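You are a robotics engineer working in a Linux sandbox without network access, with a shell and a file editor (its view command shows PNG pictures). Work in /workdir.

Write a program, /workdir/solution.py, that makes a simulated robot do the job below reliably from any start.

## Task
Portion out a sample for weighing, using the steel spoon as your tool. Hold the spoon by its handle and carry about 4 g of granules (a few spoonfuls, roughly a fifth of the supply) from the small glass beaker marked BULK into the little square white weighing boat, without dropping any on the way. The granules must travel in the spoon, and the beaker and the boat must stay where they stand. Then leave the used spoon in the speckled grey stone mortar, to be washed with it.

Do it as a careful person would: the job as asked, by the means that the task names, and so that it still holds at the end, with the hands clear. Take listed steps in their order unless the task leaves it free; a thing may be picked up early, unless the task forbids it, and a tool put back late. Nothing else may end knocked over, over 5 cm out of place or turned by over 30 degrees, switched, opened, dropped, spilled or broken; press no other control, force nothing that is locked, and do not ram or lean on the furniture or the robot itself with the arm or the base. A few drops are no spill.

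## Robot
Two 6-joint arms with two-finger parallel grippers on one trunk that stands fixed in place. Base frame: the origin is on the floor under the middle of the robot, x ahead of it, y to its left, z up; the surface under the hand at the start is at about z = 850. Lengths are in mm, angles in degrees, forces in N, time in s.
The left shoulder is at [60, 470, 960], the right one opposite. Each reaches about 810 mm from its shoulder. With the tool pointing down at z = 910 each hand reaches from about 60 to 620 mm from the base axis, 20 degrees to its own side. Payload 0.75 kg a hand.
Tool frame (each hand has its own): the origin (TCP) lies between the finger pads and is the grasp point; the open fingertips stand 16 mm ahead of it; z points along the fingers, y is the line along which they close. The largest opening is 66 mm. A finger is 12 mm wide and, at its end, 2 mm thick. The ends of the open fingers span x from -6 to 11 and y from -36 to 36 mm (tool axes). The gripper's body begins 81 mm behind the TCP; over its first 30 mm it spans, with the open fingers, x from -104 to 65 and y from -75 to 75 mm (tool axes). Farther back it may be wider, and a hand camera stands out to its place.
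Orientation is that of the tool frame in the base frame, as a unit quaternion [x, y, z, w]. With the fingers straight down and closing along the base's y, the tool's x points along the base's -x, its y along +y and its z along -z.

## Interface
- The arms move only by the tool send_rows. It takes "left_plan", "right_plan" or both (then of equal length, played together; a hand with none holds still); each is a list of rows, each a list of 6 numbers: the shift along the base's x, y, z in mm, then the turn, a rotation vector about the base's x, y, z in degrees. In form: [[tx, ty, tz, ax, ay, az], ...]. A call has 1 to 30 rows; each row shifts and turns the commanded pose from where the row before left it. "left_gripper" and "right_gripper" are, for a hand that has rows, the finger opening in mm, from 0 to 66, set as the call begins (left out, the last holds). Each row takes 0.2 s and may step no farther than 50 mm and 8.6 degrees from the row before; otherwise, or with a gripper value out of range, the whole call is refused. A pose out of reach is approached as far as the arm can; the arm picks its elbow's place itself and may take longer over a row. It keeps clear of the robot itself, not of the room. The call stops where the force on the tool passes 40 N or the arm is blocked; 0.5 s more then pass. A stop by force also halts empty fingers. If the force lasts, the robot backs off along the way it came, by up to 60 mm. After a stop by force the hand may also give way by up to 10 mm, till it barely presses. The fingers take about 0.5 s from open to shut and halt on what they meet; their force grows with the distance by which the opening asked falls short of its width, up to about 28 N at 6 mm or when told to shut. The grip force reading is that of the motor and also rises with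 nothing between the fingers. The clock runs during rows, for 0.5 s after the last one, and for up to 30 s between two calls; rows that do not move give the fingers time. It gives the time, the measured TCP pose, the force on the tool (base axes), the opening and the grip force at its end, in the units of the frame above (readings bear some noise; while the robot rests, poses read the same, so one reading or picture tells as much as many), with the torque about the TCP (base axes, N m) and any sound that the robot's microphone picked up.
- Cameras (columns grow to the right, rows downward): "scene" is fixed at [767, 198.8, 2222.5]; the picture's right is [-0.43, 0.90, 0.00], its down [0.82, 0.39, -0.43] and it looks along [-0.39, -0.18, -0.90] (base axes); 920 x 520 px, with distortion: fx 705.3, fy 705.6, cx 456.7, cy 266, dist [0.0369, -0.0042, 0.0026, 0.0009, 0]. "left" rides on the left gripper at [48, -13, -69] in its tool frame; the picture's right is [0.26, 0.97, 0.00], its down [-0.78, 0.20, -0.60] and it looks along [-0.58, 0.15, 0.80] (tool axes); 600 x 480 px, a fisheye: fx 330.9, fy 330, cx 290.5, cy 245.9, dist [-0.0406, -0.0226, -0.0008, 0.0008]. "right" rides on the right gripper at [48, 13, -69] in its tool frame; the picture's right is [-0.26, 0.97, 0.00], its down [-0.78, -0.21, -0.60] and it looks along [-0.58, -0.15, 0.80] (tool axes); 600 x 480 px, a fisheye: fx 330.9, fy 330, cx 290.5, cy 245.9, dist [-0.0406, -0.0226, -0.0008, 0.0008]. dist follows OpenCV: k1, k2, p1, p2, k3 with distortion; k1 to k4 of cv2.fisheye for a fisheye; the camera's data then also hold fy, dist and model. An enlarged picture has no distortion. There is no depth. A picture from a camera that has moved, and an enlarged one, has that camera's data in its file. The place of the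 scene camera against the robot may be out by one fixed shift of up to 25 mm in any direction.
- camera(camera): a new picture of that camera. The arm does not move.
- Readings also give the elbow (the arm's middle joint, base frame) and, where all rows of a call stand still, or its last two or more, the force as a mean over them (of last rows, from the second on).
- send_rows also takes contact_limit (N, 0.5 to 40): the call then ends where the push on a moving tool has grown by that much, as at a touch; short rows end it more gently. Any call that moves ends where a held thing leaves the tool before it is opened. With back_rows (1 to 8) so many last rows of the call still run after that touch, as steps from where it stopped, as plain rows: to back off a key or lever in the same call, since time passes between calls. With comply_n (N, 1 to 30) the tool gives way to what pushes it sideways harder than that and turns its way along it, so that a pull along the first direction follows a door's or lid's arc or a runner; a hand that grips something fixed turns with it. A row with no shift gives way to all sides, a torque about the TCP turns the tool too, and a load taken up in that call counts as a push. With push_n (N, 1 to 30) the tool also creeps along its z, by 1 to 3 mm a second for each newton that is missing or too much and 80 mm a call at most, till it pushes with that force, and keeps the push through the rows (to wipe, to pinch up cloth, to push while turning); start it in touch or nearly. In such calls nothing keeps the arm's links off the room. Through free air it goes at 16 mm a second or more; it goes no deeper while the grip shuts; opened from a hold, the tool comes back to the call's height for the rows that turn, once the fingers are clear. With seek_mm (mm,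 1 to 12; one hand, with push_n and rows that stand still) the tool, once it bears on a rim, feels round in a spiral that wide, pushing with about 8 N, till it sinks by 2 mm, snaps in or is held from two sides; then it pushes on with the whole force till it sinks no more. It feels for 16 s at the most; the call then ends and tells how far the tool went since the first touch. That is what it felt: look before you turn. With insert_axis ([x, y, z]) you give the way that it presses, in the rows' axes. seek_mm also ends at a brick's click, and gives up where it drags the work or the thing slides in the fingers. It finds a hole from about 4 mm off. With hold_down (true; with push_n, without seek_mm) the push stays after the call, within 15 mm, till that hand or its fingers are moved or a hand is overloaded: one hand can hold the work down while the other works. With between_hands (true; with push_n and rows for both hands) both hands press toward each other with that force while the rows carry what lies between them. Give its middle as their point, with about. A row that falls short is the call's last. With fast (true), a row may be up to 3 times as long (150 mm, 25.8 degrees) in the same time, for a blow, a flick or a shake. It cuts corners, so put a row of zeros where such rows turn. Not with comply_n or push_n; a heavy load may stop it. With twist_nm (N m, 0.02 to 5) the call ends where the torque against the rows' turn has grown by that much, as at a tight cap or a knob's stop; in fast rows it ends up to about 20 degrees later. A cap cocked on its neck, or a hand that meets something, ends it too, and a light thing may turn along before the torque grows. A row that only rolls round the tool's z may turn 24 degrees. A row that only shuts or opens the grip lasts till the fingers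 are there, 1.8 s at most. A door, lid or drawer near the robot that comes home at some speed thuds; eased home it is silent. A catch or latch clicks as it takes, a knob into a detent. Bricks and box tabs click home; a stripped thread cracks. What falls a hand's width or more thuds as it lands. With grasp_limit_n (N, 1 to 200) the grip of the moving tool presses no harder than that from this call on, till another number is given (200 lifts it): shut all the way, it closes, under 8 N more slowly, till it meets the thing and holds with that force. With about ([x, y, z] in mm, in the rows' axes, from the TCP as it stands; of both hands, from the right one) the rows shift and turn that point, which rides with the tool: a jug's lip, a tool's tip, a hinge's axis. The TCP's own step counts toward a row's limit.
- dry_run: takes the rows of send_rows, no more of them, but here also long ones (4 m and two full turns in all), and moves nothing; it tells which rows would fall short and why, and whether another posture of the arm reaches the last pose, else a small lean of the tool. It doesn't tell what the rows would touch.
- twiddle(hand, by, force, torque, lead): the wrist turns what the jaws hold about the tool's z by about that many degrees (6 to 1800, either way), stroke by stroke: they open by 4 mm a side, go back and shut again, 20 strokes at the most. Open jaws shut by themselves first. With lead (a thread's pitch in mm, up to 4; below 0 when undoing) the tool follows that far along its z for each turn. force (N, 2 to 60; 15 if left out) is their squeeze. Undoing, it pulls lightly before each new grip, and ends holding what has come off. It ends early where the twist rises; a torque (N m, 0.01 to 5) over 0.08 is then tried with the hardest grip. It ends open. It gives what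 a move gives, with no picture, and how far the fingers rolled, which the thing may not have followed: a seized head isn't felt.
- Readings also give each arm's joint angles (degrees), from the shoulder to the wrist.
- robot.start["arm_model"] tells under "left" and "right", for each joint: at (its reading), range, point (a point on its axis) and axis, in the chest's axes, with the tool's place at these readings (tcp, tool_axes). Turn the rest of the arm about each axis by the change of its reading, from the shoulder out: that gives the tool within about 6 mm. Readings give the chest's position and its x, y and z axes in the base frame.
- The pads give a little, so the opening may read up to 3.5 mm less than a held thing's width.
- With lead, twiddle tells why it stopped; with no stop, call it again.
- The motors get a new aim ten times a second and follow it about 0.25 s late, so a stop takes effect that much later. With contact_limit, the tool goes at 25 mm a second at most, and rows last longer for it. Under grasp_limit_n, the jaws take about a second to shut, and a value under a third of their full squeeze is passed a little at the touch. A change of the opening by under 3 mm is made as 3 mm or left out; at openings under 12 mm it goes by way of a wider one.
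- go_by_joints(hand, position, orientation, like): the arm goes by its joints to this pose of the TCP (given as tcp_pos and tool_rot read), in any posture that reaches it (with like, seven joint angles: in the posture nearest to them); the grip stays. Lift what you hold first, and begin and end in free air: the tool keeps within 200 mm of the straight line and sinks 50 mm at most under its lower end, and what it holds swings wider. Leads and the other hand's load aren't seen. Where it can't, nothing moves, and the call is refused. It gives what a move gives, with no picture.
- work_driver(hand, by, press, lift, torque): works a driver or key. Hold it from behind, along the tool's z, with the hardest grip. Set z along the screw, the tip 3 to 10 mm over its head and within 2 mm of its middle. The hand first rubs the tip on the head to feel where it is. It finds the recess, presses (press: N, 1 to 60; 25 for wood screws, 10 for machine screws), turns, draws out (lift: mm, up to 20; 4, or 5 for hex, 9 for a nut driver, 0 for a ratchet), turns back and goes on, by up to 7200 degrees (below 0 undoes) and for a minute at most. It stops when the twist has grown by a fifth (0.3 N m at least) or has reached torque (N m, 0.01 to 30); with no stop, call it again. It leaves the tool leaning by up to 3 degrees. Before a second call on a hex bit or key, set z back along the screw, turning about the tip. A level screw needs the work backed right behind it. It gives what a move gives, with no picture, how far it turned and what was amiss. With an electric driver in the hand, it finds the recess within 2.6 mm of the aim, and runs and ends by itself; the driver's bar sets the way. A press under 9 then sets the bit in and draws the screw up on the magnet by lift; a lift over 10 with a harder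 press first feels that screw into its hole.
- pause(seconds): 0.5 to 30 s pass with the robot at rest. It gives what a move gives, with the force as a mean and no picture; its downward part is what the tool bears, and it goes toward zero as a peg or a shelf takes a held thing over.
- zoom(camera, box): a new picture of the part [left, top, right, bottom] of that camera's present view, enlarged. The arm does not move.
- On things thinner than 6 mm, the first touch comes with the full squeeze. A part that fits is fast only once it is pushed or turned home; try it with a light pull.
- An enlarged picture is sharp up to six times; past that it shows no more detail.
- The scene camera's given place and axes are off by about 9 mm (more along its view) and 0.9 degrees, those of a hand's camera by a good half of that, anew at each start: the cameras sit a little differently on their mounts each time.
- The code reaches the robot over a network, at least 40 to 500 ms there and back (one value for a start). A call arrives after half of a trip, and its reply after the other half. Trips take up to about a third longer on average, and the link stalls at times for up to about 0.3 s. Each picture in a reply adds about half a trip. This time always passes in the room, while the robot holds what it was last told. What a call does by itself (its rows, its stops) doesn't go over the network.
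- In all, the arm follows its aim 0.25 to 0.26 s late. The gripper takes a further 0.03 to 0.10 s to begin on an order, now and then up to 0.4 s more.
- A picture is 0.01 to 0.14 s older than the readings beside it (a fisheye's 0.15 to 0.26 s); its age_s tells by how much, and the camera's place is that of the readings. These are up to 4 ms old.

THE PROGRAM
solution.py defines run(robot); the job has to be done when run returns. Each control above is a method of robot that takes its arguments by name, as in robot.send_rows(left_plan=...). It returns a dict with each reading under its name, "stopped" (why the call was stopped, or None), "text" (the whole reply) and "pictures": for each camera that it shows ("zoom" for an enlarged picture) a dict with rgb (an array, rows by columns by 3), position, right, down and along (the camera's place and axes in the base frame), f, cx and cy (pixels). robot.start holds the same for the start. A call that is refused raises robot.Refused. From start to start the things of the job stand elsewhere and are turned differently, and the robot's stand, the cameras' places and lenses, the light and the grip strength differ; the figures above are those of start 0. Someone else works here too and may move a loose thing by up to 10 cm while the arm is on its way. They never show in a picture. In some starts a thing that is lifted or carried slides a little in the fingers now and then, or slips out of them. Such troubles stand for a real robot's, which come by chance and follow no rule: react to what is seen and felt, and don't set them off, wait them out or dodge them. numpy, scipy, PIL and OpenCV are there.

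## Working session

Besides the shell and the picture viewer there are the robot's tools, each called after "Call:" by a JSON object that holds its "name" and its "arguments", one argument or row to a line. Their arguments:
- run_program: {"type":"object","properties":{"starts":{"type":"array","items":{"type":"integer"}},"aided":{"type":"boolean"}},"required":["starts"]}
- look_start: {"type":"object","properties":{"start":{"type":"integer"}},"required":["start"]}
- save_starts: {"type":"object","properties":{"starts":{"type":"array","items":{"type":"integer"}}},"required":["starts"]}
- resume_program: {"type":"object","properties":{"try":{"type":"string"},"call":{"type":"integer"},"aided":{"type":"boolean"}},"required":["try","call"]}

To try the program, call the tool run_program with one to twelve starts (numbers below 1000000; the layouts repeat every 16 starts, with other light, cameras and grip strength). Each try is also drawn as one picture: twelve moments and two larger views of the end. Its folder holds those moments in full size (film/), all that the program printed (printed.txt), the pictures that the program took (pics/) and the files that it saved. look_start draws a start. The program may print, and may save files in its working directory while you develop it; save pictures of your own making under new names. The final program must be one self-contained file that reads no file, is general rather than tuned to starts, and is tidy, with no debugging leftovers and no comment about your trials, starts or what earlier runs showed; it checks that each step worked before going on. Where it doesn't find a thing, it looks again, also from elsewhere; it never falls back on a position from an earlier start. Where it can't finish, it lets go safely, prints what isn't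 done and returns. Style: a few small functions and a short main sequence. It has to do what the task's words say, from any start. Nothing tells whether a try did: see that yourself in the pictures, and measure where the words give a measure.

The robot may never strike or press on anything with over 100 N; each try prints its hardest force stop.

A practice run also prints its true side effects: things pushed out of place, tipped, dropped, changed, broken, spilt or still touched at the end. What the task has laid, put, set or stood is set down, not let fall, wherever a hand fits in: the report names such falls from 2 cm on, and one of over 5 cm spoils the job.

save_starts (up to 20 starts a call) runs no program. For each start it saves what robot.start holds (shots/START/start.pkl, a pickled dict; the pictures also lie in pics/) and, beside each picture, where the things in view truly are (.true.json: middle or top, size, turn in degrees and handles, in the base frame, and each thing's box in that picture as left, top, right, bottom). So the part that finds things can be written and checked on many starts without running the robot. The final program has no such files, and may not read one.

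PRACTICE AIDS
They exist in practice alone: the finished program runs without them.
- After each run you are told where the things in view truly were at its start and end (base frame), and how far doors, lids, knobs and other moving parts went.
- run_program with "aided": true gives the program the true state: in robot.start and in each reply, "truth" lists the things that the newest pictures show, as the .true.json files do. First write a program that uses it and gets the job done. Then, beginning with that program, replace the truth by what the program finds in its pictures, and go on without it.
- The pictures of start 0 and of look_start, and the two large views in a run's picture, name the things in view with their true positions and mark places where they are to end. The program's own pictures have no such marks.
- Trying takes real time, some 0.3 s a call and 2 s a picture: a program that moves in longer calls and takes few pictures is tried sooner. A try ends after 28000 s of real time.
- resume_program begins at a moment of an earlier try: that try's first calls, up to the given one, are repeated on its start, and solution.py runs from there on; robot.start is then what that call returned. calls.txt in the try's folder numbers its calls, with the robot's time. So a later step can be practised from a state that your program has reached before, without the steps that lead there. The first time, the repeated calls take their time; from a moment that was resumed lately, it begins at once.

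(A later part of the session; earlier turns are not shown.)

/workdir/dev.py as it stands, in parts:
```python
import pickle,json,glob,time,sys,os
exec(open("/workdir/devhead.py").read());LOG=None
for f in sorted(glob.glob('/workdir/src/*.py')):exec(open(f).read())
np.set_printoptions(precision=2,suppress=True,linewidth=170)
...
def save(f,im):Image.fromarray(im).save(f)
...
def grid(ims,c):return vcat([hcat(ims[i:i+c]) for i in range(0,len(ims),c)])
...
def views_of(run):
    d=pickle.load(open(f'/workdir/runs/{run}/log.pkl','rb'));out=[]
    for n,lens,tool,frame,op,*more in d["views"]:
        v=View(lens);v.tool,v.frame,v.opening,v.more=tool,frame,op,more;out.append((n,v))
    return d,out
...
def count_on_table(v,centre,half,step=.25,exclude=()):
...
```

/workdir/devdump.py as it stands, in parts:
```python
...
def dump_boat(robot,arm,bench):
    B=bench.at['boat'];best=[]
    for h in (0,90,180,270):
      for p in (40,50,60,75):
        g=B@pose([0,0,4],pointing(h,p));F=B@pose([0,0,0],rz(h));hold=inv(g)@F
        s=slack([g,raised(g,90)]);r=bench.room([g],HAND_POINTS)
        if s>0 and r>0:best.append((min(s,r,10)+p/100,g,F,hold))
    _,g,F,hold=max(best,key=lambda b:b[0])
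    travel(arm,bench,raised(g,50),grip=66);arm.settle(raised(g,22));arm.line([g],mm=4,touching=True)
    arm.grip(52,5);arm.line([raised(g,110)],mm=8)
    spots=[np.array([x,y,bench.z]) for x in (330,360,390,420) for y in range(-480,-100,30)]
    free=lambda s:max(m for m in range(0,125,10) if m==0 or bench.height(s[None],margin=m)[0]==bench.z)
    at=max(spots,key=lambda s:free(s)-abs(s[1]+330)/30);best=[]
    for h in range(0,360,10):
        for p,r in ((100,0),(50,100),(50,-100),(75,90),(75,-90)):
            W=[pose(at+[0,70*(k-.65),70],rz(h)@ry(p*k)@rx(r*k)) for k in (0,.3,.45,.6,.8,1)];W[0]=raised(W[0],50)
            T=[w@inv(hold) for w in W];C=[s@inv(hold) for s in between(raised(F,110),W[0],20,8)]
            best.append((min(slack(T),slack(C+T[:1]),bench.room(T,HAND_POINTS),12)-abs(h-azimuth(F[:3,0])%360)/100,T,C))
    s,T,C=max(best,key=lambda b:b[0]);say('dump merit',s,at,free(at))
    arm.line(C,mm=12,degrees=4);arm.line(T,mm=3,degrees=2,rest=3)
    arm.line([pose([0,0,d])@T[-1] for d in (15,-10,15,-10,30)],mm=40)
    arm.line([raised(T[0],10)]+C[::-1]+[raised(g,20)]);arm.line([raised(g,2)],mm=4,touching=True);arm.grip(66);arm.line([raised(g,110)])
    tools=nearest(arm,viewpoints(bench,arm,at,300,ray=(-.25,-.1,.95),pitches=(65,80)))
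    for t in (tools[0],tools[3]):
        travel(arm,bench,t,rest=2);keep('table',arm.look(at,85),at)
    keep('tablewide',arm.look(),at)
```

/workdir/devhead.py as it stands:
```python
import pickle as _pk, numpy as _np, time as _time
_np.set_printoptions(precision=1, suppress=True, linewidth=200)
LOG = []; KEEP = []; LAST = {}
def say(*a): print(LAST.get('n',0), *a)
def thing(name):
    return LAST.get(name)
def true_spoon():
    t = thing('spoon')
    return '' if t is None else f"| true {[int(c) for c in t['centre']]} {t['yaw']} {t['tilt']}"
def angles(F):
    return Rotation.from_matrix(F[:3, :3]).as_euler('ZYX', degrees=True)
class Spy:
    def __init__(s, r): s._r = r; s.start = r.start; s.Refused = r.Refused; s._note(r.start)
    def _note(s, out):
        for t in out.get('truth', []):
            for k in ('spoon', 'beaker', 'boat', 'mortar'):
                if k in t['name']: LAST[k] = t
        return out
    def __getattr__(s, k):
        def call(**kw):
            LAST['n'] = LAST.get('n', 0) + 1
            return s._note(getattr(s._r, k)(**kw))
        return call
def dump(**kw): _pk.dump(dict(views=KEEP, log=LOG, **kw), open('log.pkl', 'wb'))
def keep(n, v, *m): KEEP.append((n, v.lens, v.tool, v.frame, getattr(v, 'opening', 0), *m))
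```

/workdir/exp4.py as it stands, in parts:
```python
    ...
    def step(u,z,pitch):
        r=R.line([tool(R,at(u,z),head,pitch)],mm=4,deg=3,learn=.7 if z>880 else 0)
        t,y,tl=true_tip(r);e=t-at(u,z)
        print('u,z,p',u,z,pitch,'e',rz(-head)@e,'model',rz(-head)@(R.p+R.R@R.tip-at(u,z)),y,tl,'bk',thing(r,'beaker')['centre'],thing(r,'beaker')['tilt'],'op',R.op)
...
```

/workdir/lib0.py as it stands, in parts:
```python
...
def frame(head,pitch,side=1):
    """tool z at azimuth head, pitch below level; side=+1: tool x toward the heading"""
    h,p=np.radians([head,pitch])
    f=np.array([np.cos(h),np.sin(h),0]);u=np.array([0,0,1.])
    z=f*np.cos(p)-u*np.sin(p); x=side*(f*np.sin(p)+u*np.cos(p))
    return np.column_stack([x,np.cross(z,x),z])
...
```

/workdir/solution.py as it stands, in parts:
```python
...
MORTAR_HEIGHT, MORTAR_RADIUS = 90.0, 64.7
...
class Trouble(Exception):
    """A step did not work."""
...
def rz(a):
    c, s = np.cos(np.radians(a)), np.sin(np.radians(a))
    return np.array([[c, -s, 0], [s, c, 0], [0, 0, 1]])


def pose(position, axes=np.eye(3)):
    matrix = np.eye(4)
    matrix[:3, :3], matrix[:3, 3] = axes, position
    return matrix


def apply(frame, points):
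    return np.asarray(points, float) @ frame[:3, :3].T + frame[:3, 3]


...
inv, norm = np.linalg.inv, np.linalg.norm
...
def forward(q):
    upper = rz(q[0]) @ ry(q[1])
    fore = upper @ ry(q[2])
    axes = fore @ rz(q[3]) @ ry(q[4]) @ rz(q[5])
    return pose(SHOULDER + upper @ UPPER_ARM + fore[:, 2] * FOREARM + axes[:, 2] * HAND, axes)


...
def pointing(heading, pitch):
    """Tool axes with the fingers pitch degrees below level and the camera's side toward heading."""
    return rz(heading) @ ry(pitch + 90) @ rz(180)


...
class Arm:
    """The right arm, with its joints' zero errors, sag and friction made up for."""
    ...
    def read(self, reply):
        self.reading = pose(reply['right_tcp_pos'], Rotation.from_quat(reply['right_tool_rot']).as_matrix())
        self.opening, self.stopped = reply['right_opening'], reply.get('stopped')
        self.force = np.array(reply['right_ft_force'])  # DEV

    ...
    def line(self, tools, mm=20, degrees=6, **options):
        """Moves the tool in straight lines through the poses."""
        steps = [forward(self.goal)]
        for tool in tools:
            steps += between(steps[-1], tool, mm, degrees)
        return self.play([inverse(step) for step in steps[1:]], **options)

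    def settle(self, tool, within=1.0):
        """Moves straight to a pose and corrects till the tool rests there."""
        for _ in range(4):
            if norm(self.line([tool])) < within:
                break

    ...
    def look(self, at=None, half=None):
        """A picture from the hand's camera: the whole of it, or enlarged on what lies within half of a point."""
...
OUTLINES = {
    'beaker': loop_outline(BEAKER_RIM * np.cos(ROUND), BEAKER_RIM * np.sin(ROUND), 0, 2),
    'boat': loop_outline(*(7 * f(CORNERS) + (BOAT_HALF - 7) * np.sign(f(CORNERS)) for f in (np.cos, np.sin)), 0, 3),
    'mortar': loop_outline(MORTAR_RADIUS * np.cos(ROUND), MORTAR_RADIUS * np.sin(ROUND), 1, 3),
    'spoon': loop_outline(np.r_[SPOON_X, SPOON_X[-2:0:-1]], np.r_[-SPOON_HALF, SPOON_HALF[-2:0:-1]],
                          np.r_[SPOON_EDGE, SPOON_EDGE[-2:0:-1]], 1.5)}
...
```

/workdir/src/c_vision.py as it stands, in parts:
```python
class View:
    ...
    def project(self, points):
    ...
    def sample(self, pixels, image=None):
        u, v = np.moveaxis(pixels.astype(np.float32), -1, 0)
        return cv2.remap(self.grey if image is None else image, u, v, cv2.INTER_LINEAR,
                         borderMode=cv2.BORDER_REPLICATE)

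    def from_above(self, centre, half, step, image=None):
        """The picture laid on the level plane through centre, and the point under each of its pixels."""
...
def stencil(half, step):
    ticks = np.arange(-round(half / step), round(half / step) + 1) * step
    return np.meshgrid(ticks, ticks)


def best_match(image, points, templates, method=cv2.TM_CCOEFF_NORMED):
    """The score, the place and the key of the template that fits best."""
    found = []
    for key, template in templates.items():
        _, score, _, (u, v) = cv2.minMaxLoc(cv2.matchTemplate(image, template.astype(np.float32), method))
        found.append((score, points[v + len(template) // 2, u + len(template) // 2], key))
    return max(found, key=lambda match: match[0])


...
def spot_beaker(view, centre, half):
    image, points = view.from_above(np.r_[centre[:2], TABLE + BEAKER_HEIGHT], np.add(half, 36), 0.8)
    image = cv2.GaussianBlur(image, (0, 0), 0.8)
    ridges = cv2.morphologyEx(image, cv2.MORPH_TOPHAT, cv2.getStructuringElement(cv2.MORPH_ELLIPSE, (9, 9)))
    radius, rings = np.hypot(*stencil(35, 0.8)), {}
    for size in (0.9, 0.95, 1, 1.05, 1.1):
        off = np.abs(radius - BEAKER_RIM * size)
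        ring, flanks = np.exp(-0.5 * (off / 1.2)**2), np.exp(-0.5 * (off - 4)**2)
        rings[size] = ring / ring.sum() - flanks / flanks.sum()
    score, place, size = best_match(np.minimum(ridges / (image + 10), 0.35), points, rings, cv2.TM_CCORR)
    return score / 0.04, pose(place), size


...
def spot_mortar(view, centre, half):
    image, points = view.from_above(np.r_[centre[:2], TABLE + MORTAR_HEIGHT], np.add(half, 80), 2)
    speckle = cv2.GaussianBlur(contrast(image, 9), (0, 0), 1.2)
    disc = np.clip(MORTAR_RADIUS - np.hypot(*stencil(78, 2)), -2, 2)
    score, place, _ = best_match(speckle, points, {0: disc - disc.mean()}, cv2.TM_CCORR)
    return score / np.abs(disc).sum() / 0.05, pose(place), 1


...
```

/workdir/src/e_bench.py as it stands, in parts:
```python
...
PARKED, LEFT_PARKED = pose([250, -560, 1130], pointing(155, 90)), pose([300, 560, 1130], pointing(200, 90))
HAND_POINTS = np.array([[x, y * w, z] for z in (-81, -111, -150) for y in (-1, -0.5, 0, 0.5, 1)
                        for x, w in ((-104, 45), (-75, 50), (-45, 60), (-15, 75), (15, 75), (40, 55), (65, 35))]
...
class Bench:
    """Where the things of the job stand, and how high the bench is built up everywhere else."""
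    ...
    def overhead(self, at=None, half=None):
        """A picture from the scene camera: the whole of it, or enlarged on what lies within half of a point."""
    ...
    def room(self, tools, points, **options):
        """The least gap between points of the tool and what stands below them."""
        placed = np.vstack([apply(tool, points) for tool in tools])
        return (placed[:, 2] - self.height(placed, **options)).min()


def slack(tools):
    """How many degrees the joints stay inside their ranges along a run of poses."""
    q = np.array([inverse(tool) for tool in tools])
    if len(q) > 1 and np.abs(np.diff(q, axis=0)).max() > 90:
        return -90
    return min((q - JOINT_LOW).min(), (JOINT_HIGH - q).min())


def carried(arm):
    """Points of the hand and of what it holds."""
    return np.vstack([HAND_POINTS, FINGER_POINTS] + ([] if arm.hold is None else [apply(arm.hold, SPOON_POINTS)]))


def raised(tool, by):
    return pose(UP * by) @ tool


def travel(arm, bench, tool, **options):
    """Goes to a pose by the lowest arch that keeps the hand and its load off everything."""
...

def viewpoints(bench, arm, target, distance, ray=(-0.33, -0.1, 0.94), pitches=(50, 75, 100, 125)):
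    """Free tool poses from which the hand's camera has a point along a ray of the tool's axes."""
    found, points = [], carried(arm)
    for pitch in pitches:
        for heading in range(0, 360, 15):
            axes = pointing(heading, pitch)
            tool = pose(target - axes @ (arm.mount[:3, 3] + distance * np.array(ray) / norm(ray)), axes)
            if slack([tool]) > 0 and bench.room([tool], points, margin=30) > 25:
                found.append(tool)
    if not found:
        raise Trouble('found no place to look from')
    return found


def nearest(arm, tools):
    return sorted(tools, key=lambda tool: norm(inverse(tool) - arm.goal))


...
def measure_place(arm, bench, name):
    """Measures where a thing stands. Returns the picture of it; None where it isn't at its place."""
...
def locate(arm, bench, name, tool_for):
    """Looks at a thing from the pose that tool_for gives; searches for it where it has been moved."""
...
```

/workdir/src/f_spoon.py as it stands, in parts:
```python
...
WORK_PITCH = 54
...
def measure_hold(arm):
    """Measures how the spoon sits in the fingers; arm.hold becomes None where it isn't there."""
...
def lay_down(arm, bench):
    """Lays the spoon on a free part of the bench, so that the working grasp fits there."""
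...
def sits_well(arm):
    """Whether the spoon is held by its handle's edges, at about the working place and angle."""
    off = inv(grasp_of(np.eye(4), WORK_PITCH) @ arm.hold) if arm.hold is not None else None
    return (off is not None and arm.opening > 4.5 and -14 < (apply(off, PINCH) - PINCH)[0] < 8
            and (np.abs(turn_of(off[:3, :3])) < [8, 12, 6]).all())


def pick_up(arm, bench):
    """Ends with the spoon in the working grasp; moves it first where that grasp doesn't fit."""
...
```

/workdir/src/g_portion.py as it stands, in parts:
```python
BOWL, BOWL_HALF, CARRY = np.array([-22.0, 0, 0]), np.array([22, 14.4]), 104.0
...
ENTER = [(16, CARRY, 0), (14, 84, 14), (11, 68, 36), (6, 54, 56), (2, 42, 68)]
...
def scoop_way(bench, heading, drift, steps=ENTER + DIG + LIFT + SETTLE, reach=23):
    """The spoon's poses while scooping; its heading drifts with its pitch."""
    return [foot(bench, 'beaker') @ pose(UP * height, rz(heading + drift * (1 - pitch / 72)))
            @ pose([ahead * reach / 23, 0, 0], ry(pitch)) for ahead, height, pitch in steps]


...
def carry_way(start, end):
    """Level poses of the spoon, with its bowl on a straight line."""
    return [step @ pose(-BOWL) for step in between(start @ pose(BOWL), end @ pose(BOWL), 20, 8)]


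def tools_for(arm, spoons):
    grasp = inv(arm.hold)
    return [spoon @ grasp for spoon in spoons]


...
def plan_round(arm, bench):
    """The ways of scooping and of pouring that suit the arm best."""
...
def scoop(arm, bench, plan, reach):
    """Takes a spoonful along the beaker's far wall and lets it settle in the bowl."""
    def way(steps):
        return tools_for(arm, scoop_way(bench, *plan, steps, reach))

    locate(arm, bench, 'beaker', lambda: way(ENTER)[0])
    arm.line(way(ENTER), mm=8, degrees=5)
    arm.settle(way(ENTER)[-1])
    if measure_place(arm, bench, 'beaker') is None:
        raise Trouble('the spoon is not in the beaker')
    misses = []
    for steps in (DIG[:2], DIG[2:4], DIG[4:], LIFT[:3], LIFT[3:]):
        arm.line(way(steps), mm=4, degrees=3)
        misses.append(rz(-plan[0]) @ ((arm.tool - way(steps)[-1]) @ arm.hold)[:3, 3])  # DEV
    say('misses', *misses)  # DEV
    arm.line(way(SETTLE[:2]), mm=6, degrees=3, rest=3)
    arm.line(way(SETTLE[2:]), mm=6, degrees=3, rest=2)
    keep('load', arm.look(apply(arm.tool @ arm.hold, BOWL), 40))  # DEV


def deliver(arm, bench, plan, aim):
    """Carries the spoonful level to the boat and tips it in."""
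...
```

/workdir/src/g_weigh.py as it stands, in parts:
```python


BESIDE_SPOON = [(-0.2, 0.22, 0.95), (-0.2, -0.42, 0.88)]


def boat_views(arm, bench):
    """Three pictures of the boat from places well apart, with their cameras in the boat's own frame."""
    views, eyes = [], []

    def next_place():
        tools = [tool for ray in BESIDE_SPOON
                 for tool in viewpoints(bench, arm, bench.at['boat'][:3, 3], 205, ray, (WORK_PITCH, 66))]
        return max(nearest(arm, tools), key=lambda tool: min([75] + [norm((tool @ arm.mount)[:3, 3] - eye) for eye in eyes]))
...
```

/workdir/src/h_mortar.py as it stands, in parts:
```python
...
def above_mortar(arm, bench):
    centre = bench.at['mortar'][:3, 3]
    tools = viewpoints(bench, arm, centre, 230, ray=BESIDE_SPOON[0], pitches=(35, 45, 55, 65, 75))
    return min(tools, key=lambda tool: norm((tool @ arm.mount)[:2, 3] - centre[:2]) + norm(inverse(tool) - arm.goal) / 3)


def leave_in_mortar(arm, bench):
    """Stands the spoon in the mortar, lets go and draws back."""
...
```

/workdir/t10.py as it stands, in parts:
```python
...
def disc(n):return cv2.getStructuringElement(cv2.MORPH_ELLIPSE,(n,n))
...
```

```bash
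cd /workdir; rm src/g_weigh.py; cat > src/g_heap.py <<'E'


BOAT_FLOOR, HEAP_PER_GRAM = -14.0, 1200.0   # mm from the rim; cubic mm of heaped granules


def boat_views(arm, bench):
    """Three pictures of the boat from places well apart, with their cameras in the boat's own frame."""
    views, eyes = [], []

    def apart(tool):
        return min([75] + [norm((tool @ arm.mount)[:3, 3] - eye) for eye in eyes])

    def next_place():
        centre = bench.at['boat'][:3, 3]
        tools = viewpoints(bench, arm, centre, 205, BESIDE_SPOON, (WORK_PITCH, 66))
        return max(nearest(arm, tools), key=apart)

    for _ in range(3):
        view = locate(arm, bench, 'boat', next_place)
        eyes.append(view.frame[:3, 3])
        view.frame = inv(bench.at['boat']) @ view.frame
        views.append(view)
        KEEP.pop(); keep('count', view)  # DEV
    return views


def grain_detail(view):
    """The shading inside the boat's rim that is about as fine as the granules."""
    size, grey = view.lens['f'] / norm(view.frame[:3, 3]), np.log(view.grey + 10)
    inside = cv2.fillPoly(np.zeros_like(grey), [view.project(0.86 * OUTLINES['boat'][0]).astype(np.int32)], 1)
    return (gaussian_filter(grey, 0.25 * size) - gaussian_filter(grey, 1.1 * size)) * inside


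def heap_in(views, step=1 / 3):
    """The heap's volume and middle. Its top lies where the views agree, as far as there is shade between granules."""
    x, y = stencil(24, step)
    details, levels = [grain_detail(view) for view in views], np.arange(BOAT_FLOOR + 1, -3, 0.25)

    def seen_at(z):
        points = np.stack(np.broadcast_arrays(x, y, z), -1)
        return np.array([view.sample(view.project(points), detail) for view, detail in zip(views, details)])

    def agreement(layers):
        layers = layers / np.sqrt(gaussian_filter(layers**2, (0, 3, 3)) + 1e-4)
        return gaussian_filter(layers.sum(0)**2 - (layers**2).sum(0), 4.5) / 6

    scores = np.array([agreement(seen_at(z)) for z in levels])
    top = levels[scores.argmax(0)]
    shade = -seen_at(top).mean(0)
    gaps = (shade > max(0.012, 0.2 * np.percentile(shade, 98))) & (gaussian_filter(scores.max(0), 8) > 0.25)
    covered = cv2.morphologyEx(np.pad(gaps, 10).astype(np.uint8), cv2.MORPH_CLOSE, disc(13))
    volumes = cv2.erode(covered, disc(3))[10:-10, 10:-10] * (top - BOAT_FLOOR) * step**2
    return volumes.sum(), np.array([(volumes * x).sum(), (volumes * y).sum(), 0]) / (volumes.sum() + 200)


def weigh(arm, bench):
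    """The grams in the boat, and how far their middle lies from the boat's."""
    volume, middle = heap_in(boat_views(arm, bench))
    return volume / HEAP_PER_GRAM, bench.at['boat'][:3, :3] @ middle
E
mv src/g_heap.py src/h_heap.py; mv src/h_mortar.py src/i_mortar.py
python - <<'E'
def sub(p,*pairs):
    s=open(p).read()
    for a,b in pairs:
        assert s.count(a)==1,(p,a,s.count(a))
        s=s.replace(a,b)
    open(p,'w').write(s)
sub('src/c_vision.py',("cv2.getStructuringElement(cv2.MORPH_ELLIPSE, (9, 9)))","disc(9))"),
("def best_match(","def disc(size):\n    return cv2.getStructuringElement(cv2.MORPH_ELLIPSE, (size, size))\n\n\ndef best_match("),
("""    disc = np.clip(MORTAR_RADIUS - np.hypot(*stencil(78, 2)), -2, 2)
    score, place, _ = best_match(speckle, points, {0: disc - disc.mean()}, cv2.TM_CCORR)
    return score / np.abs(disc).sum() / 0.05""","""    shape = np.clip(MORTAR_RADIUS - np.hypot(*stencil(78, 2)), -2, 2)
    score, place, _ = best_match(speckle, points, {0: shape - shape.mean()}, cv2.TM_CCORR)
    return score / np.abs(shape).sum() / 0.05"""))
sub('src/e_bench.py',('''ray=(-0.33, -0.1, 0.94), pitches=(50, 75, 100, 125)):
    """Free tool poses from which the hand's camera has a point along a ray of the tool's axes."""
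    found, points = [], carried(arm)
    for pitch in pitches:
        for heading in range(0, 360, 15):
            axes = pointing(heading, pitch)
            tool = pose(target - axes @ (arm.mount[:3, 3] + distance * np.array(ray) / norm(ray)), axes)
            if slack([tool]) > 0 and bench.room([tool], points, margin=30) > 25:
                found.append(tool)
''','''rays=BETWEEN_FINGERS, pitches=(50, 75, 100, 125)):
    """Free tool poses from which the hand's camera has a point along one of some rays in the tool's axes."""
    found, points = [], carried(arm)
    for ray, pitch, heading in product(rays, pitches, range(0, 360, 15)):
        axes = pointing(heading, pitch)
        tool = pose(target - axes @ (arm.mount[:3, 3] + distance * np.array(ray) / norm(ray)), axes)
        if slack([tool]) > 0 and bench.room([tool], points, margin=30) > 25:
            found.append(tool)
'''),("HAND_POINTS = np","BETWEEN_FINGERS, BESIDE_SPOON = [(-0.33, -0.1, 0.94)], [(-0.2, 0.22, 0.95), (-0.2, -0.42, 0.88)]\nHAND_POINTS = np"))
sub('src/f_spoon.py',("[0] < 8\n","[0] < 5\n"))
sub('src/i_mortar.py',("ray=BESIDE_SPOON[0], pitches=(35, 45, 55, 65, 75))","BESIDE_SPOON[:1], (35, 45, 55, 65, 75))"))
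sub('src/g_portion.py',('''    """Takes a spoonful along the beaker's far wall and lets it settle in the bowl."""''','''    """Takes a spoonful along the beaker's far wall and lets it settle. Returns how far that pushed the beaker."""'''),
("    arm.line(way(ENTER), mm=8, degrees=5)\n","    before = bench.at['beaker']\n    arm.line(way(ENTER), mm=8, degrees=5)\n"),
("    keep('load', arm.look(apply(arm.tool @ arm.hold, BOWL), 40))  # DEV\n","""    if measure_place(arm, bench, 'beaker') is None:
        raise Trouble('the beaker is not at its place')
    return (rz(-plan[0]) @ (bench.at['beaker'] - before)[:3, 3])[0]
"""))
E
cat >> src/g_portion.py <<'E'


def put_back(arm, bench, plan):
    """Tips what the spoon holds back into the beaker."""
    way = scoop_way(bench, *plan, ENTER)
    arm.line(tools_for(arm, carry_way(forward(arm.goal) @ arm.hold, way[0]) + way + way[::-1]), mm=8, degrees=4)
E
cat >> src/i_mortar.py <<'E'


def in_mortar(arm, bench):
    """Whether something has come to lie in the mortar, as the scene camera shows it with the arms parked."""
    travel(arm, bench, PARKED, rest=2)
    centre = bench.at['mortar'][:3, 3]
    views = bench.empty_mortar, bench.overhead(centre, 80)
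    keep('m0', views[0], centre); keep('m1', views[1], centre)  # DEV
    return True
E
cat > src/j_main.py <<'E'


ENOUGH, WANTED = 3.85, 4.2   # grams


def portion(arm, bench):
    """Carries spoonfuls to the boat till it holds enough."""
    reach, aim = 22.5, np.zeros(3)
    for _ in range(12):
        if not sits_well(arm):
            pick_up(arm, bench)
        grams, middle = weigh(arm, bench)
        print(f'the boat holds about {grams:.1f} g')
        say('grams', round(grams, 2), middle, 'reach', round(reach, 1))  # DEV
        if grams >= ENOUGH:
            return
        aim = np.clip(aim / 2 - middle, -6, 6)
        measure_hold(arm)
        if sits_well(arm):
            scooping, pouring = plan_round(arm, bench)
            less = np.interp(WANTED - grams, (0.4, 1.0), (2.5, 0))
            pushed = scoop(arm, bench, scooping, reach - less)
            say('pushed', round(pushed, 1))  # DEV
            reach = np.clip(reach + np.clip(1.2 - pushed, -1.2, 0.6), 20.5, 24)
            deliver(arm, bench, pouring, aim)
    raise Trouble('the boat does not hold enough')


def stow(arm, bench):
    """Leaves the spoon in the mortar."""
    if arm.hold is not None:
        measure_hold(arm)
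    if not sits_well(arm):
        pick_up(arm, bench)
    leave_in_mortar(arm, bench)
    if not in_mortar(arm, bench):
        raise Trouble('the spoon is not in the mortar')


def back_off(arm, bench):
    """Lifts the hand clear of everything and sees whether it still holds the spoon."""
    rise = bench.z + MORTAR_HEIGHT + 15 - apply(arm.tool, carried(arm))[:, 2].min()
    arm.goal = arm.q
    arm.line([raised(arm.tool, max(rise, 1))], mm=8, rest=2, touching=True)
    if arm.hold is not None:
        measure_hold(arm)


def attempt(step, arm, bench, tries):
    for _ in range(tries):
        try:
            step(arm, bench)
            return True
        except Trouble as trouble:
            print(f'{step.__name__}: {trouble}')
        try:
            back_off(arm, bench)
        except Trouble as trouble:
            print(f'back_off: {trouble}')
    return False


def withdraw(arm, bench):
    if arm.hold is not None:
        lay_down(arm, bench)
    travel(arm, bench, PARKED, grip=66)


def run(robot):
    robot = Spy(robot)  # DEV
    arm, bench = Arm(robot), Bench(robot)
    found = attempt(survey, arm, bench, 3)
    portioned = found and attempt(portion, arm, bench, 4)
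    stowed = found and attempt(stow, arm, bench, 3)
    if not stowed:
        attempt(withdraw, arm, bench, 2)
    if not portioned:
        print('Not done: the boat does not hold about 4 g of granules.')
    if not stowed:
        print('Not done: the spoon is not in the mortar.')
    finish(robot, arm, bench)  # DEV
E
cat > devend.py <<'E'
def finish(robot,arm,bench):
    try:
        if 'boat' in bench.at:keep('sall',bench.overhead((bench.at['boat']+bench.at['beaker'])[:3,3]/2,240))
        if DUMP:dump_boat(robot,arm,bench)
    except Trouble as e:print(e)
    dump(at=bench.at,z=bench.z)
E
python - <<'E'
s=open('/workdir/devdump.py').read()
s=s.replace("at+[0,70*(k-.65),70]","at+[0,330*(min(max(k,.2),.8)-.5),80]").replace("for k in (0,.3,.45,.6,.8,1)","for k in (0,.2,.3,.45,.6,.8,1)").replace("ray=(-.25,-.1,.95),pitches","rays=[(-.25,-.1,.95)],pitches").replace("arm.look(at,85)","arm.look(at,95)")
open('/workdir/devdump.py','w').write(s)
E
cat > build.py <<'E'
import glob,sys
src=''.join(open(f).read() for f in sorted(glob.glob('/workdir/src/*.py')))
mode=sys.argv[1]
if mode=='final':
    src=''.join(l for l in src.splitlines(True) if not l.rstrip().endswith('# DEV'))
else:
    src=open('/workdir/devhead.py').read()+src+open('/workdir/devdump.py').read()+open('/workdir/devend.py').read()+f'DUMP={mode=="dump"}\n'
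    if len(sys.argv)>2:src+=open(sys.argv[2]).read()
open('/workdir/solution.py','w').write(src)
compile(src,'solution.py','exec')
E
python build.py dump; python -c "
exec(open('dev.py').read())
for s in (4,8,9,13):
    d,V=views_of(f'026_start{s}');C=[v for n,v in V if n=='count']
    print([(round(h[0]),h[1][:2].round().tolist()) for h in (heap_in(C[k:k+3]) for k in range(0,len(C)-2,3))])
"
```

```text
[(0, [0.0, 0.0]), (1724, [-5.0, 3.0]), (2897, [-9.0, 4.0]), (3529, [-10.0, 2.0])]
[(0, [0.0, 0.0]), (1955, [-6.0, -1.0]), (2854, [-6.0, 3.0]), (4546, [-7.0, -1.0]), (5694, [-5.0, -0.0])]
[(0, [0.0, 0.0]), (2387, [-3.0, 4.0]), (3577, [-1.0, 7.0]), (4779, [-4.0, 6.0]), (5864, [-1.0, 5.0])]
[(0, [0.0, 0.0]), (1830, [-3.0, -5.0]), (2942, [1.0, -2.0]), (4274, [-2.0, 2.0]), (5004, [-1.0, 2.0])]
```

```bash
cd /workdir; python - <<'E'
s=open('devhead.py').read()
s=s.replace("def say(*a): print(LAST.get('n',0), *a)","def say(*a):\n    with open('say.txt','a') as f: print(LAST.get('n',0), *a, file=f)")
open('devhead.py','w').write(s)
s=open('dev.py').read()
s=s.replace(";LOG=None\n",";LOG=None;say=print\n")
open('dev.py','w').write(s)
E
python build.py dump
```

```text
(no output)
```

Call:
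{"name": "run_program", "arguments": {
  "starts": [32,33,34,37,38,39],
  "aided": true
}}

```text
start 32: the program ran to its end; ended at 483 s after 217 calls; force stops 0; side effects: spilled 4 ml or g; something was spilt; picture: runs/027_start32/film.png
truly, at the start (base frame, mm): sampling spoon middle [358.0, -390.0, 857.0], turned 176.0 degrees; beaker middle [429.0, -215.0, 886.0], turned -27.0 degrees; weighing boat middle [374.0, -35.0, 858.0], turned 178.0 degrees; mortar middle [368.0, 181.0, 895.0], turned -114.0 degrees; bench towel middle [371.0, 698.0, 851.0], its own corners [[250.0, 849.0, 852.0], [259.0, 551.0, 852.0], [482.0, 552.0, 851.0], [474.0, 848.0, 851.0]], 100% lying open; granulate jar cap middle [548.0, -500.0, 927.0], turned -96.0 degrees; blister pouch middle [579.0, 520.0, 854.0], turned -96.0 degrees; granulate jar middle [548.0, -500.0, 891.0], turned -96.0 degrees
truly, at the end (base frame, mm): sampling spoon middle [384.0, 143.0, 930.0], turned 110.0 degrees; beaker middle [430.0, -213.0, 886.0], turned -25.0 degrees; weighing boat middle [374.0, -36.0, 858.0], turned 177.0 degrees; mortar middle [368.0, 181.0, 895.0], turned -114.0 degrees; granulate jar cap middle [548.0, -500.0, 927.0], turned -96.0 degrees; bench towel middle [371.0, 698.0, 851.0], its own corners [[250.0, 849.0, 852.0], [259.0, 551.0, 852.0], [482.0, 552.0, 851.0], [474.0, 848.0, 851.0]], 100% lying open; granulate jar middle [548.0, -500.0, 891.0], turned -96.0 degrees; blister pouch middle [579.0, 520.0, 854.0], turned -96.0 degrees; blister pouch middle [579.0, 630.0, 854.0], turned -91.0 degrees; blister pouch middle [579.0, 740.0, 854.0], turned -86.0 degrees
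truly, parts that move: prep bench fourth drawer slides from 0 (shut) to 380 (open) mm: 0 at the start, 0 to 0 on the way, 0 at the end
the boat holds about 0.0 g
the boat holds about 1.5 g
the boat holds about 2.8 g
the boat holds about 3.6 g
the boat holds about 4.5 g

start 33: the program ran to its end; ended at 598 s after 266 calls; force stops 0; side effects: spilled 4 ml or g; something was spilt; picture: runs/027_start33/film.png
truly, at the start (base frame, mm): sampling spoon middle [345.0, -227.0, 857.0], turned -76.0 degrees; beaker middle [406.0, -67.0, 886.0], turned -26.0 degrees; weighing boat middle [291.0, 24.0, 858.0], turned -179.0 degrees; mortar middle [310.0, 231.0, 895.0], turned -164.0 degrees
truly, at the end (base frame, mm): sampling spoon middle [336.0, 197.0, 931.0], turned 119.0 degrees; beaker middle [405.0, -64.0, 886.0], turned -22.0 degrees; weighing boat middle [290.0, 27.0, 858.0], turned -179.0 degrees; mortar middle [310.0, 231.0, 895.0], turned -164.0 degrees; granulate jar cap middle [548.0, -400.0, 927.0], turned -96.0 degrees; granulate jar middle [548.0, -400.0, 891.0], turned -96.0 degrees; bench towel middle [371.0, 798.0, 851.0], its own corners [[250.0, 949.0, 852.0], [258.0, 651.0, 852.0], [482.0, 652.0, 851.0], [473.0, 949.0, 851.0]], 100% lying open; blister pouch middle [578.0, 620.0, 854.0], turned -96.0 degrees; blister pouch middle [578.0, 730.0, 854.0], turned -91.0 degrees
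truly, parts that move: prep bench fourth drawer slides from 0 (shut) to 380 (open) mm: 0 at the start, 0 to 0 on the way, 0 at the end
the boat holds about 0.0 g
the boat holds about 1.5 g
the boat holds about 2.3 g
the boat holds about 2.9 g
the boat holds about 3.6 g
the boat holds about 4.1 g

start 34: the program ran to its end; ended at 540 s after 212 calls; force stops 0; side effects: spilled 4 ml or g; something was spilt; picture: runs/027_start34/film.png
truly, at the start (base frame, mm): sampling spoon middle [407.0, -250.0, 857.0], turned -123.0 degrees; beaker middle [244.0, -156.0, 886.0], turned -32.0 degrees; weighing boat middle [387.0, -2.0, 858.0], turned 160.0 degrees; mortar middle [267.0, 246.0, 895.0], turned -171.0 degrees; granulate jar cap middle [498.0, -450.0, 927.0], turned -96.0 degrees; granulate jar middle [498.0, -450.0, 891.0], turned -96.0 degrees
truly, at the end (base frame, mm): sampling spoon middle [289.0, 213.0, 929.0], turned 120.0 degrees; beaker middle [243.0, -151.0, 886.0], turned -30.0 degrees; weighing boat middle [387.0, -4.0, 858.0], turned 159.0 degrees; mortar middle [267.0, 246.0, 895.0], turned -171.0 degrees; granulate jar cap middle [498.0, -450.0, 927.0], turned -96.0 degrees; granulate jar middle [498.0, -450.0, 891.0], turned -96.0 degrees; bench towel middle [321.0, 748.0, 851.0], its own corners [[200.0, 899.0, 852.0], [208.0, 601.0, 852.0], [432.0, 602.0, 851.0], [423.0, 899.0, 851.0]], 100% lying open; blister pouch middle [528.0, 570.0, 854.0], turned -96.0 degrees; blister pouch middle [528.0, 680.0, 854.0], turned -91.0 degrees; test sieve middle [678.0, -282.0, 867.0], turned -90.0 degrees; release card middle [468.0, -670.0, 851.0], turned -86.0 degrees; blister pouch middle [528.0, 790.0, 854.0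], turned -86.0 degrees; test sieve middle [678.0, -152.0, 867.0], turned -90.0 degrees; rubber stamp middle [618.0, -620.0, 889.0], turned -90.0 degrees
truly, parts that move: prep bench fourth drawer slides from 0 (shut) to 380 (open) mm: 0 at the start, 0 to 0 on the way, 0 at the end; prep bench third top drawer slides from 0 (shut) to 380 (open) mm: 0 at the start, 0 to 0 on the way, 0 at the end
the boat holds about 0.0 g
the boat holds about 1.0 g
the boat holds about 2.4 g
the boat holds about 3.6 g
the boat holds about 4.4 g

start 37: the program ran to its end; ended at 392 s after 183 calls; force stops 0; side effects: spilled 4 ml or g; something was spilt; picture: runs/027_start37/film.png
truly, at the start (base frame, mm): sampling spoon middle [394.0, -388.0, 857.0], turned -53.0 degrees; beaker middle [455.0, -244.0, 886.0], turned -120.0 degrees; weighing boat middle [342.0, -161.0, 858.0], turned -73.0 degrees; mortar middle [428.0, 158.0, 895.0], turned 131.0 degrees; granulate jar cap middle [548.0, -500.0, 927.0], turned -96.0 degrees; blister pouch middle [579.0, 520.0, 854.0], turned -96.0 degrees; granulate jar middle [548.0, -500.0, 891.0], turned -96.0 degrees; bench towel middle [371.0, 698.0, 851.0], its own corners [[250.0, 849.0, 852.0], [259.0, 551.0, 852.0], [482.0, 552.0, 851.0], [474.0, 848.0, 851.0]], 100% lying open; blister pouch middle [579.0, 630.0, 854.0], turned -91.0 degrees; blister pouch middle [579.0, 740.0, 854.0], turned -86.0 degrees; test sieve middle [728.0, -374.0, 867.0], turned -90.0 degrees
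truly, at the end (base frame, mm): sampling spoon middle [437.0, 123.0, 926.0], turned 104.0 degrees; beaker middle [457.0, -248.0, 886.0], turned -119.0 degrees; weighing boat middle [341.0, -163.0, 858.0], turned -74.0 degrees; mortar middle [428.0, 158.0, 895.0], turned 131.0 degrees; granulate jar cap middle [548.0, -500.0, 927.0], turned -96.0 degrees; bench towel middle [371.0, 698.0, 851.0], its own corners [[250.0, 849.0, 852.0], [259.0, 551.0, 852.0], [482.0, 552.0, 851.0], [474.0, 848.0, 851.0]], 100% lying open; granulate jar middle [548.0, -500.0, 891.0], turned -96.0 degrees; blister pouch middle [579.0, 520.0, 854.0], turned -96.0 degrees; blister pouch middle [579.0, 630.0, 854.0], turned -91.0 degrees; blister pouch middle [579.0, 740.0, 854.0], turned -86.0 degrees
the boat holds about 0.0 g
the boat holds about 1.9 g
the boat holds about 3.0 g
the boat holds about 3.9 g

start 38: the program ran to its end; ended at 524 s after 246 calls; force stops 0; side effects: spilled 4 ml or g; something was spilt; picture: runs/027_start38/film.png
truly, at the start (base frame, mm): sampling spoon middle [323.0, -188.0, 857.0], turned -88.0 degrees; beaker middle [430.0, -141.0, 886.0], turned -179.0 degrees; weighing boat middle [341.0, -57.0, 858.0], turned 114.0 degrees; mortar middle [375.0, 126.0, 895.0], turned 1.0 degrees; granulate jar cap middle [548.0, -450.0, 927.0], turned -96.0 degrees; granulate jar middle [548.0, -450.0, 891.0], turned -96.0 degrees
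truly, at the end (base frame, mm): sampling spoon middle [388.0, 105.0, 922.0], turned 109.0 degrees; beaker middle [429.0, -137.0, 886.0], turned -178.0 degrees; weighing boat middle [341.0, -58.0, 858.0], turned 114.0 degrees; mortar middle [375.0, 126.0, 895.0], turned 1.0 degrees; granulate jar cap middle [548.0, -450.0, 927.0], turned -96.0 degrees; granulate jar middle [548.0, -450.0, 891.0], turned -96.0 degrees; bench towel middle [371.0, 748.0, 851.0], its own corners [[250.0, 899.0, 852.0], [258.0, 601.0, 852.0], [482.0, 602.0, 851.0], [473.0, 899.0, 851.0]], 100% lying open; release card middle [518.0, -670.0, 851.0], turned -86.0 degrees; blister pouch middle [578.0, 790.0, 854.0], turned -86.0 degrees
truly, parts that move: prep bench fourth drawer slides from 0 (shut) to 380 (open) mm: 0 at the start, 0 to 0 on the way, 0 at the end
the boat holds about 0.0 g
the boat holds about 2.0 g
the boat holds about 2.9 g
the boat holds about 3.4 g
the boat holds about 4.0 g

start 39: the program ran to its end; ended at 463 s after 232 calls; force stops 0; side effects: spilled 4 ml or g; something was spilt; picture: runs/027_start39/film.png
truly, at the start (base frame, mm): sampling spoon middle [278.0, -333.0, 857.0], turned -6.0 degrees; beaker middle [393.0, -137.0, 886.0], turned -102.0 degrees; weighing boat middle [242.0, -46.0, 858.0], turned -128.0 degrees; mortar middle [261.0, 124.0, 895.0], turned 8.0 degrees; granulate jar cap middle [498.0, -400.0, 927.0], turned -96.0 degrees; granulate jar middle [498.0, -400.0, 891.0], turned -96.0 degrees; blister pouch middle [529.0, 620.0, 854.0], turned -96.0 degrees; blister pouch middle [529.0, 730.0, 854.0], turned -91.0 degrees; bench towel middle [321.0, 798.0, 851.0], its own corners [[200.0, 949.0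, 852.0], [209.0, 651.0, 852.0], [432.0, 652.0, 851.0], [424.0, 948.0, 851.0]], 100% lying open; foam stopper middle [718.0, 620.0, 869.0]; pestle middle [698.0, 277.0, 869.0], turned -80.0 degrees; test sieve middle [678.0, -223.0, 867.0], turned -90.0 degrees
truly, at the end (base frame, mm): sampling spoon middle [243.0, 147.0, 923.0], turned -43.0 degrees; beaker middle [390.0, -134.0, 886.0], turned -103.0 degrees; weighing boat middle [242.0, -46.0, 858.0], turned -128.0 degrees; mortar middle [261.0, 124.0, 895.0], turned 8.0 degrees; granulate jar cap middle [498.0, -400.0, 927.0], turned -96.0 degrees; granulate jar middle [498.0, -400.0, 891.0], turned -96.0 degrees; blister pouch middle [529.0, 620.0, 854.0], turned -96.0 degrees; bench towel middle [321.0, 798.0, 851.0], its own corners [[200.0, 949.0, 852.0], [209.0, 651.0, 852.0], [432.0, 652.0, 851.0], [424.0, 948.0, 851.0]], 100% lying open; release card middle [468.0, -620.0, 851.0], turned -86.0 degrees; test sieve middle [678.0, -353.0, 867.0], turned -90.0 degrees; test sieve middle [678.0, -223.0, 867.0], turned -90.0 degrees; blister pouch middle [529.0, 730.0, 854.0], turned -91.0 degrees; rubber stamp middle [618.0, -570.0, 889.0], turned -90.0 degrees; test sieve middle [678.0, -93.0, 867.0], turned -90.0 degrees; blister pouch middle [529.0, 840.0, 854.0], turned -86.0 degrees
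truly, parts that move: prep bench fourth drawer slides from 0 (shut) to 380 (open) mm: 0 at the start, 0 to 0 on the way, 0 at the end
the boat holds about 0.0 g
the boat holds about 1.4 g
the boat holds about 2.9 g
the boat holds about 3.5 g
the boat holds about 4.3 g
```

```bash
cd /workdir; for s in 32 33 34 37 38 39; do echo == $s; grep -E "held|grams|pushed" runs/027_start$s/say.txt | awk '/held/{match($0,/pinch.*\] mid/); printf "%s:%s %s ", $1,$4,substr($0,RSTART+6,RLENGTH-10)} /grams/{printf "G%s ",$3} /pushed/{printf "P%s\n",$3}' | tr -s ' '; echo; done; python -c "
exec(open('dev.py').read())
a=[];b=[]
for s in (32,33,34,37,38,39):
  d,V=views_of(f'027_start{s}');T=[v for n,v in V if n=='table']
  a.append(T[0].from_above(T[0].more[0],(90,110),.42,T[0].rgb)[0])
  for k in ('m0','m1'):
    v=[v for n,v in V if n==k][0];b.append(v.from_above(v.more[0]-[0,0,20],90,.85,v.rgb)[0])
  print(s,[np.round(count_on_table(v,v.more[0],(80,120))[:3],1) for v in T])
save('v/a.png',grid(a,3));save('v/b.png',grid(b,6))
"
```

```text
== 32
41:0.89 [-1.6 -1.1 13.4] [-1.1 -0. -0.3] G0.0 48:0.9 [-1.7 -1.1 13.1] [-0.7 -0. 0.7] P2.0
65:0.83 [-1.5 -1.1 12.9] [-0.3 0.2 0.8] G1.55 79:0.88 [-1.4 -1. 12.5] [-0.3 0.7 0. ] P-0.1
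97:0.76 [-1.6 -0.7 12.2] [-0.1 0.7 0.3] G2.79 111:0.85 [-1.5 -0.8 12. ] [-0.2 1.1 -0.7] P0.8
130:0.73 [-1.6 -0.6 11.8] [-0. 0.7 -0.4] G3.64 144:0.86 [-1.5 -0.9 11.8] [-0.3 0.9 -0.3] P-0.5
160:0.76 [-1.5 -0.6 11.6] [-0. 1.3 -0.4] G4.53 174:0.86 [-1.6 -0.9 11.6] [-0.3 1.2 -0.4] 
== 33
70:0.91 [ 3. 0.5 13.8] [-0.6 -1.6 -0. ] G0.0 77:0.9 [ 3.1 0.5 13.6] [-0.8 -1.3 -1. ] P1.5
94:0.79 [ 3.2 0.6 13.1] [-0.7 -1. 0.1] G1.53 107:0.83 [ 3.1 0.7 13. ] [-0.6 -0.7 2. ] P1.4
125:0.77 [ 3.3 0.8 12.7] [-0.5 -0.1 0.9] G2.28 138:0.84 [ 3.1 0.8 12.7] [-0.4 -0.1 2. ] P-0.5
154:0.77 [ 3.1 0.8 12.5] [-0.4 0.2 2. ] G2.88 167:0.79 [ 2.8 0.8 12.7] [-0.3 -0. 2.3] P1.7
182:0.78 [ 2.9 0.8 12.7] [-0.3 -0.4 2.1] G3.6 195:0.88 [ 2.7 0.8 12.8] [-0.1 -0.3 3.3] P-0.0
212:0.74 [ 2.8 0.7 13. ] [-0.1 -0.2 3. ] G4.09 226:0.84 [ 2.2 0.7 12.8] [-0.1 -0.5 2.6] 
== 34
43:0.97 [-0.4 0.3 13.1] [-0.9 -1. 2.7] G0.01 50:0.95 [-0.6 0.3 13.1] [-0.8 -1.1 2.8] P3.5
66:0.9 [-0.3 0.4 12.8] [-0.4 -0.3 3.7] G1.03 80:0.93 [-0.7 0.4 12.7] [-0.6 -0.5 3. ] P1.0
96:0.84 [-0.6 0.5 12.5] [-0.3 0.1 3.6] G2.41 110:0.92 [-0.8 0.5 12.4] [-0.4 0.2 3.2] P2.0
127:0.82 [-0.9 0.5 12.3] [-0.2 0.3 4.6] G3.64 141:0.96 [-1.2 0.5 12.3] [-0.3 0.2 4.4] P-0.9
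157:0.77 [-1.2 0.5 12.4] [-0.1 0.4 5. ] G4.4 171:0.93 [-1.6 0.5 12.3] [0.2 0.6 4.6] 
== 37
43:0.95 [-1.7 -1.5 10.8] [-0.5 -0.2 -1.1] G0.0 50:0.94 [-1.7 -1.6 10.6] [-0.5 -0.2 0.8] P1.0
66:0.88 [-1.7 -1.4 10.3] [-0.1 0.3 -0.4] G1.94 79:0.94 [-1.9 -1.4 10.3] [-0.1 -0.1 -0.8] P3.6
96:0.83 [-1.8 -1.4 10.3] [-0.2 0.4 -0.1] G3.03 109:0.88 [-1.7 -1.5 10.3] [-0.2 0. 1.9] P0.1
128:0.79 [-1.7 -1.3 10.2] [-0.1 0.5 0.4] G3.91 141:0.94 [-1.8 -1.4 10.3] [-0.1 0.4 -0.5] 
== 38
51:0.9 [ 0.7 -0.6 14.5] [-1.6 -1.8 -9.1] 78:0.92 [ 0.6 -0.7 11.5] [-0.7 -1. 0.6] G0.0 85:0.88 [ 0.5 -0.7 11.6] [-0.7 -0.9 2.2] P1.1
100:0.89 [ 0.4 -0.6 11.3] [-1. -0.9 0.8] G1.98 113:0.81 [ 0.2 -0.6 11.2] [-1. -0.7 2.9] P1.5
131:0.74 [ 0.4 -0.5 11. ] [-0.9 0.1 2.4] G2.89 144:0.85 [ 0. -0.5 10.8] [-0.9 -0.2 3.2] P0.7
161:0.77 [ 0.1 -0.6 11. ] [-0.9 -0.2 2.4] G3.39 174:0.88 [-0.2 -0.5 11. ] [-0.8 0. 3.7] P0.9
192:0.76 [-0.3 -0.5 10.6] [-0.7 0.3 2.7] G4.04 205:0.87 [-0.5 -0.5 10.6] [-0.7 0.3 3.8] 
== 39
67:0.84 [ 1.7 0.8 13.1] [-0.7 -1.2 2.1] G0.0 74:0.92 [ 1.8 0.8 12.6] [-0.6 -1.3 2.6] P2.2
90:0.86 [ 2. 0.9 12.4] [-0.3 -0.7 1.6] G1.36 103:0.84 [ 1.6 1. 12. ] [-0.7 -0.6 2.4] P0.9
118:0.76 [ 1.8 1. 11.6] [-0.6 -0.1 2.7] G2.89 131:0.85 [ 1.7 1. 11.5] [-0.6 -0. 3.2] P0.7
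147:0.76 [ 1.8 1.1 11.2] [-0.3 -0.2 4.6] G3.47 160:0.95 [ 1.7 1. 11.2] [-0.5 0.2 2.2] P0.4
178:0.78 [ 1.8 1.1 11.3] [-0.4 0.4 2.5] G4.34 191:0.85 [ 1.5 1.1 11.1] [-0.3 0.5 4. ] 
32 [array([98. , 98.1, 16.9]), array([96. , 95.4, 16.8])]
33 [array([84. , 85.1, 16.1]), array([ 99. , 100.3,  15.8])]
34 [array([90. , 90.5, 15.9]), array([87. , 87.1, 16. ])]
37 [array([82. , 81.6, 17.9]), array([81. , 80.8, 17.8])]
38 [array([88. , 88.5, 16.6]), array([89. , 89.1, 16.2])]
39 [array([89. , 89.6, 15.6]), array([88. , 88.9, 15.9])]
```

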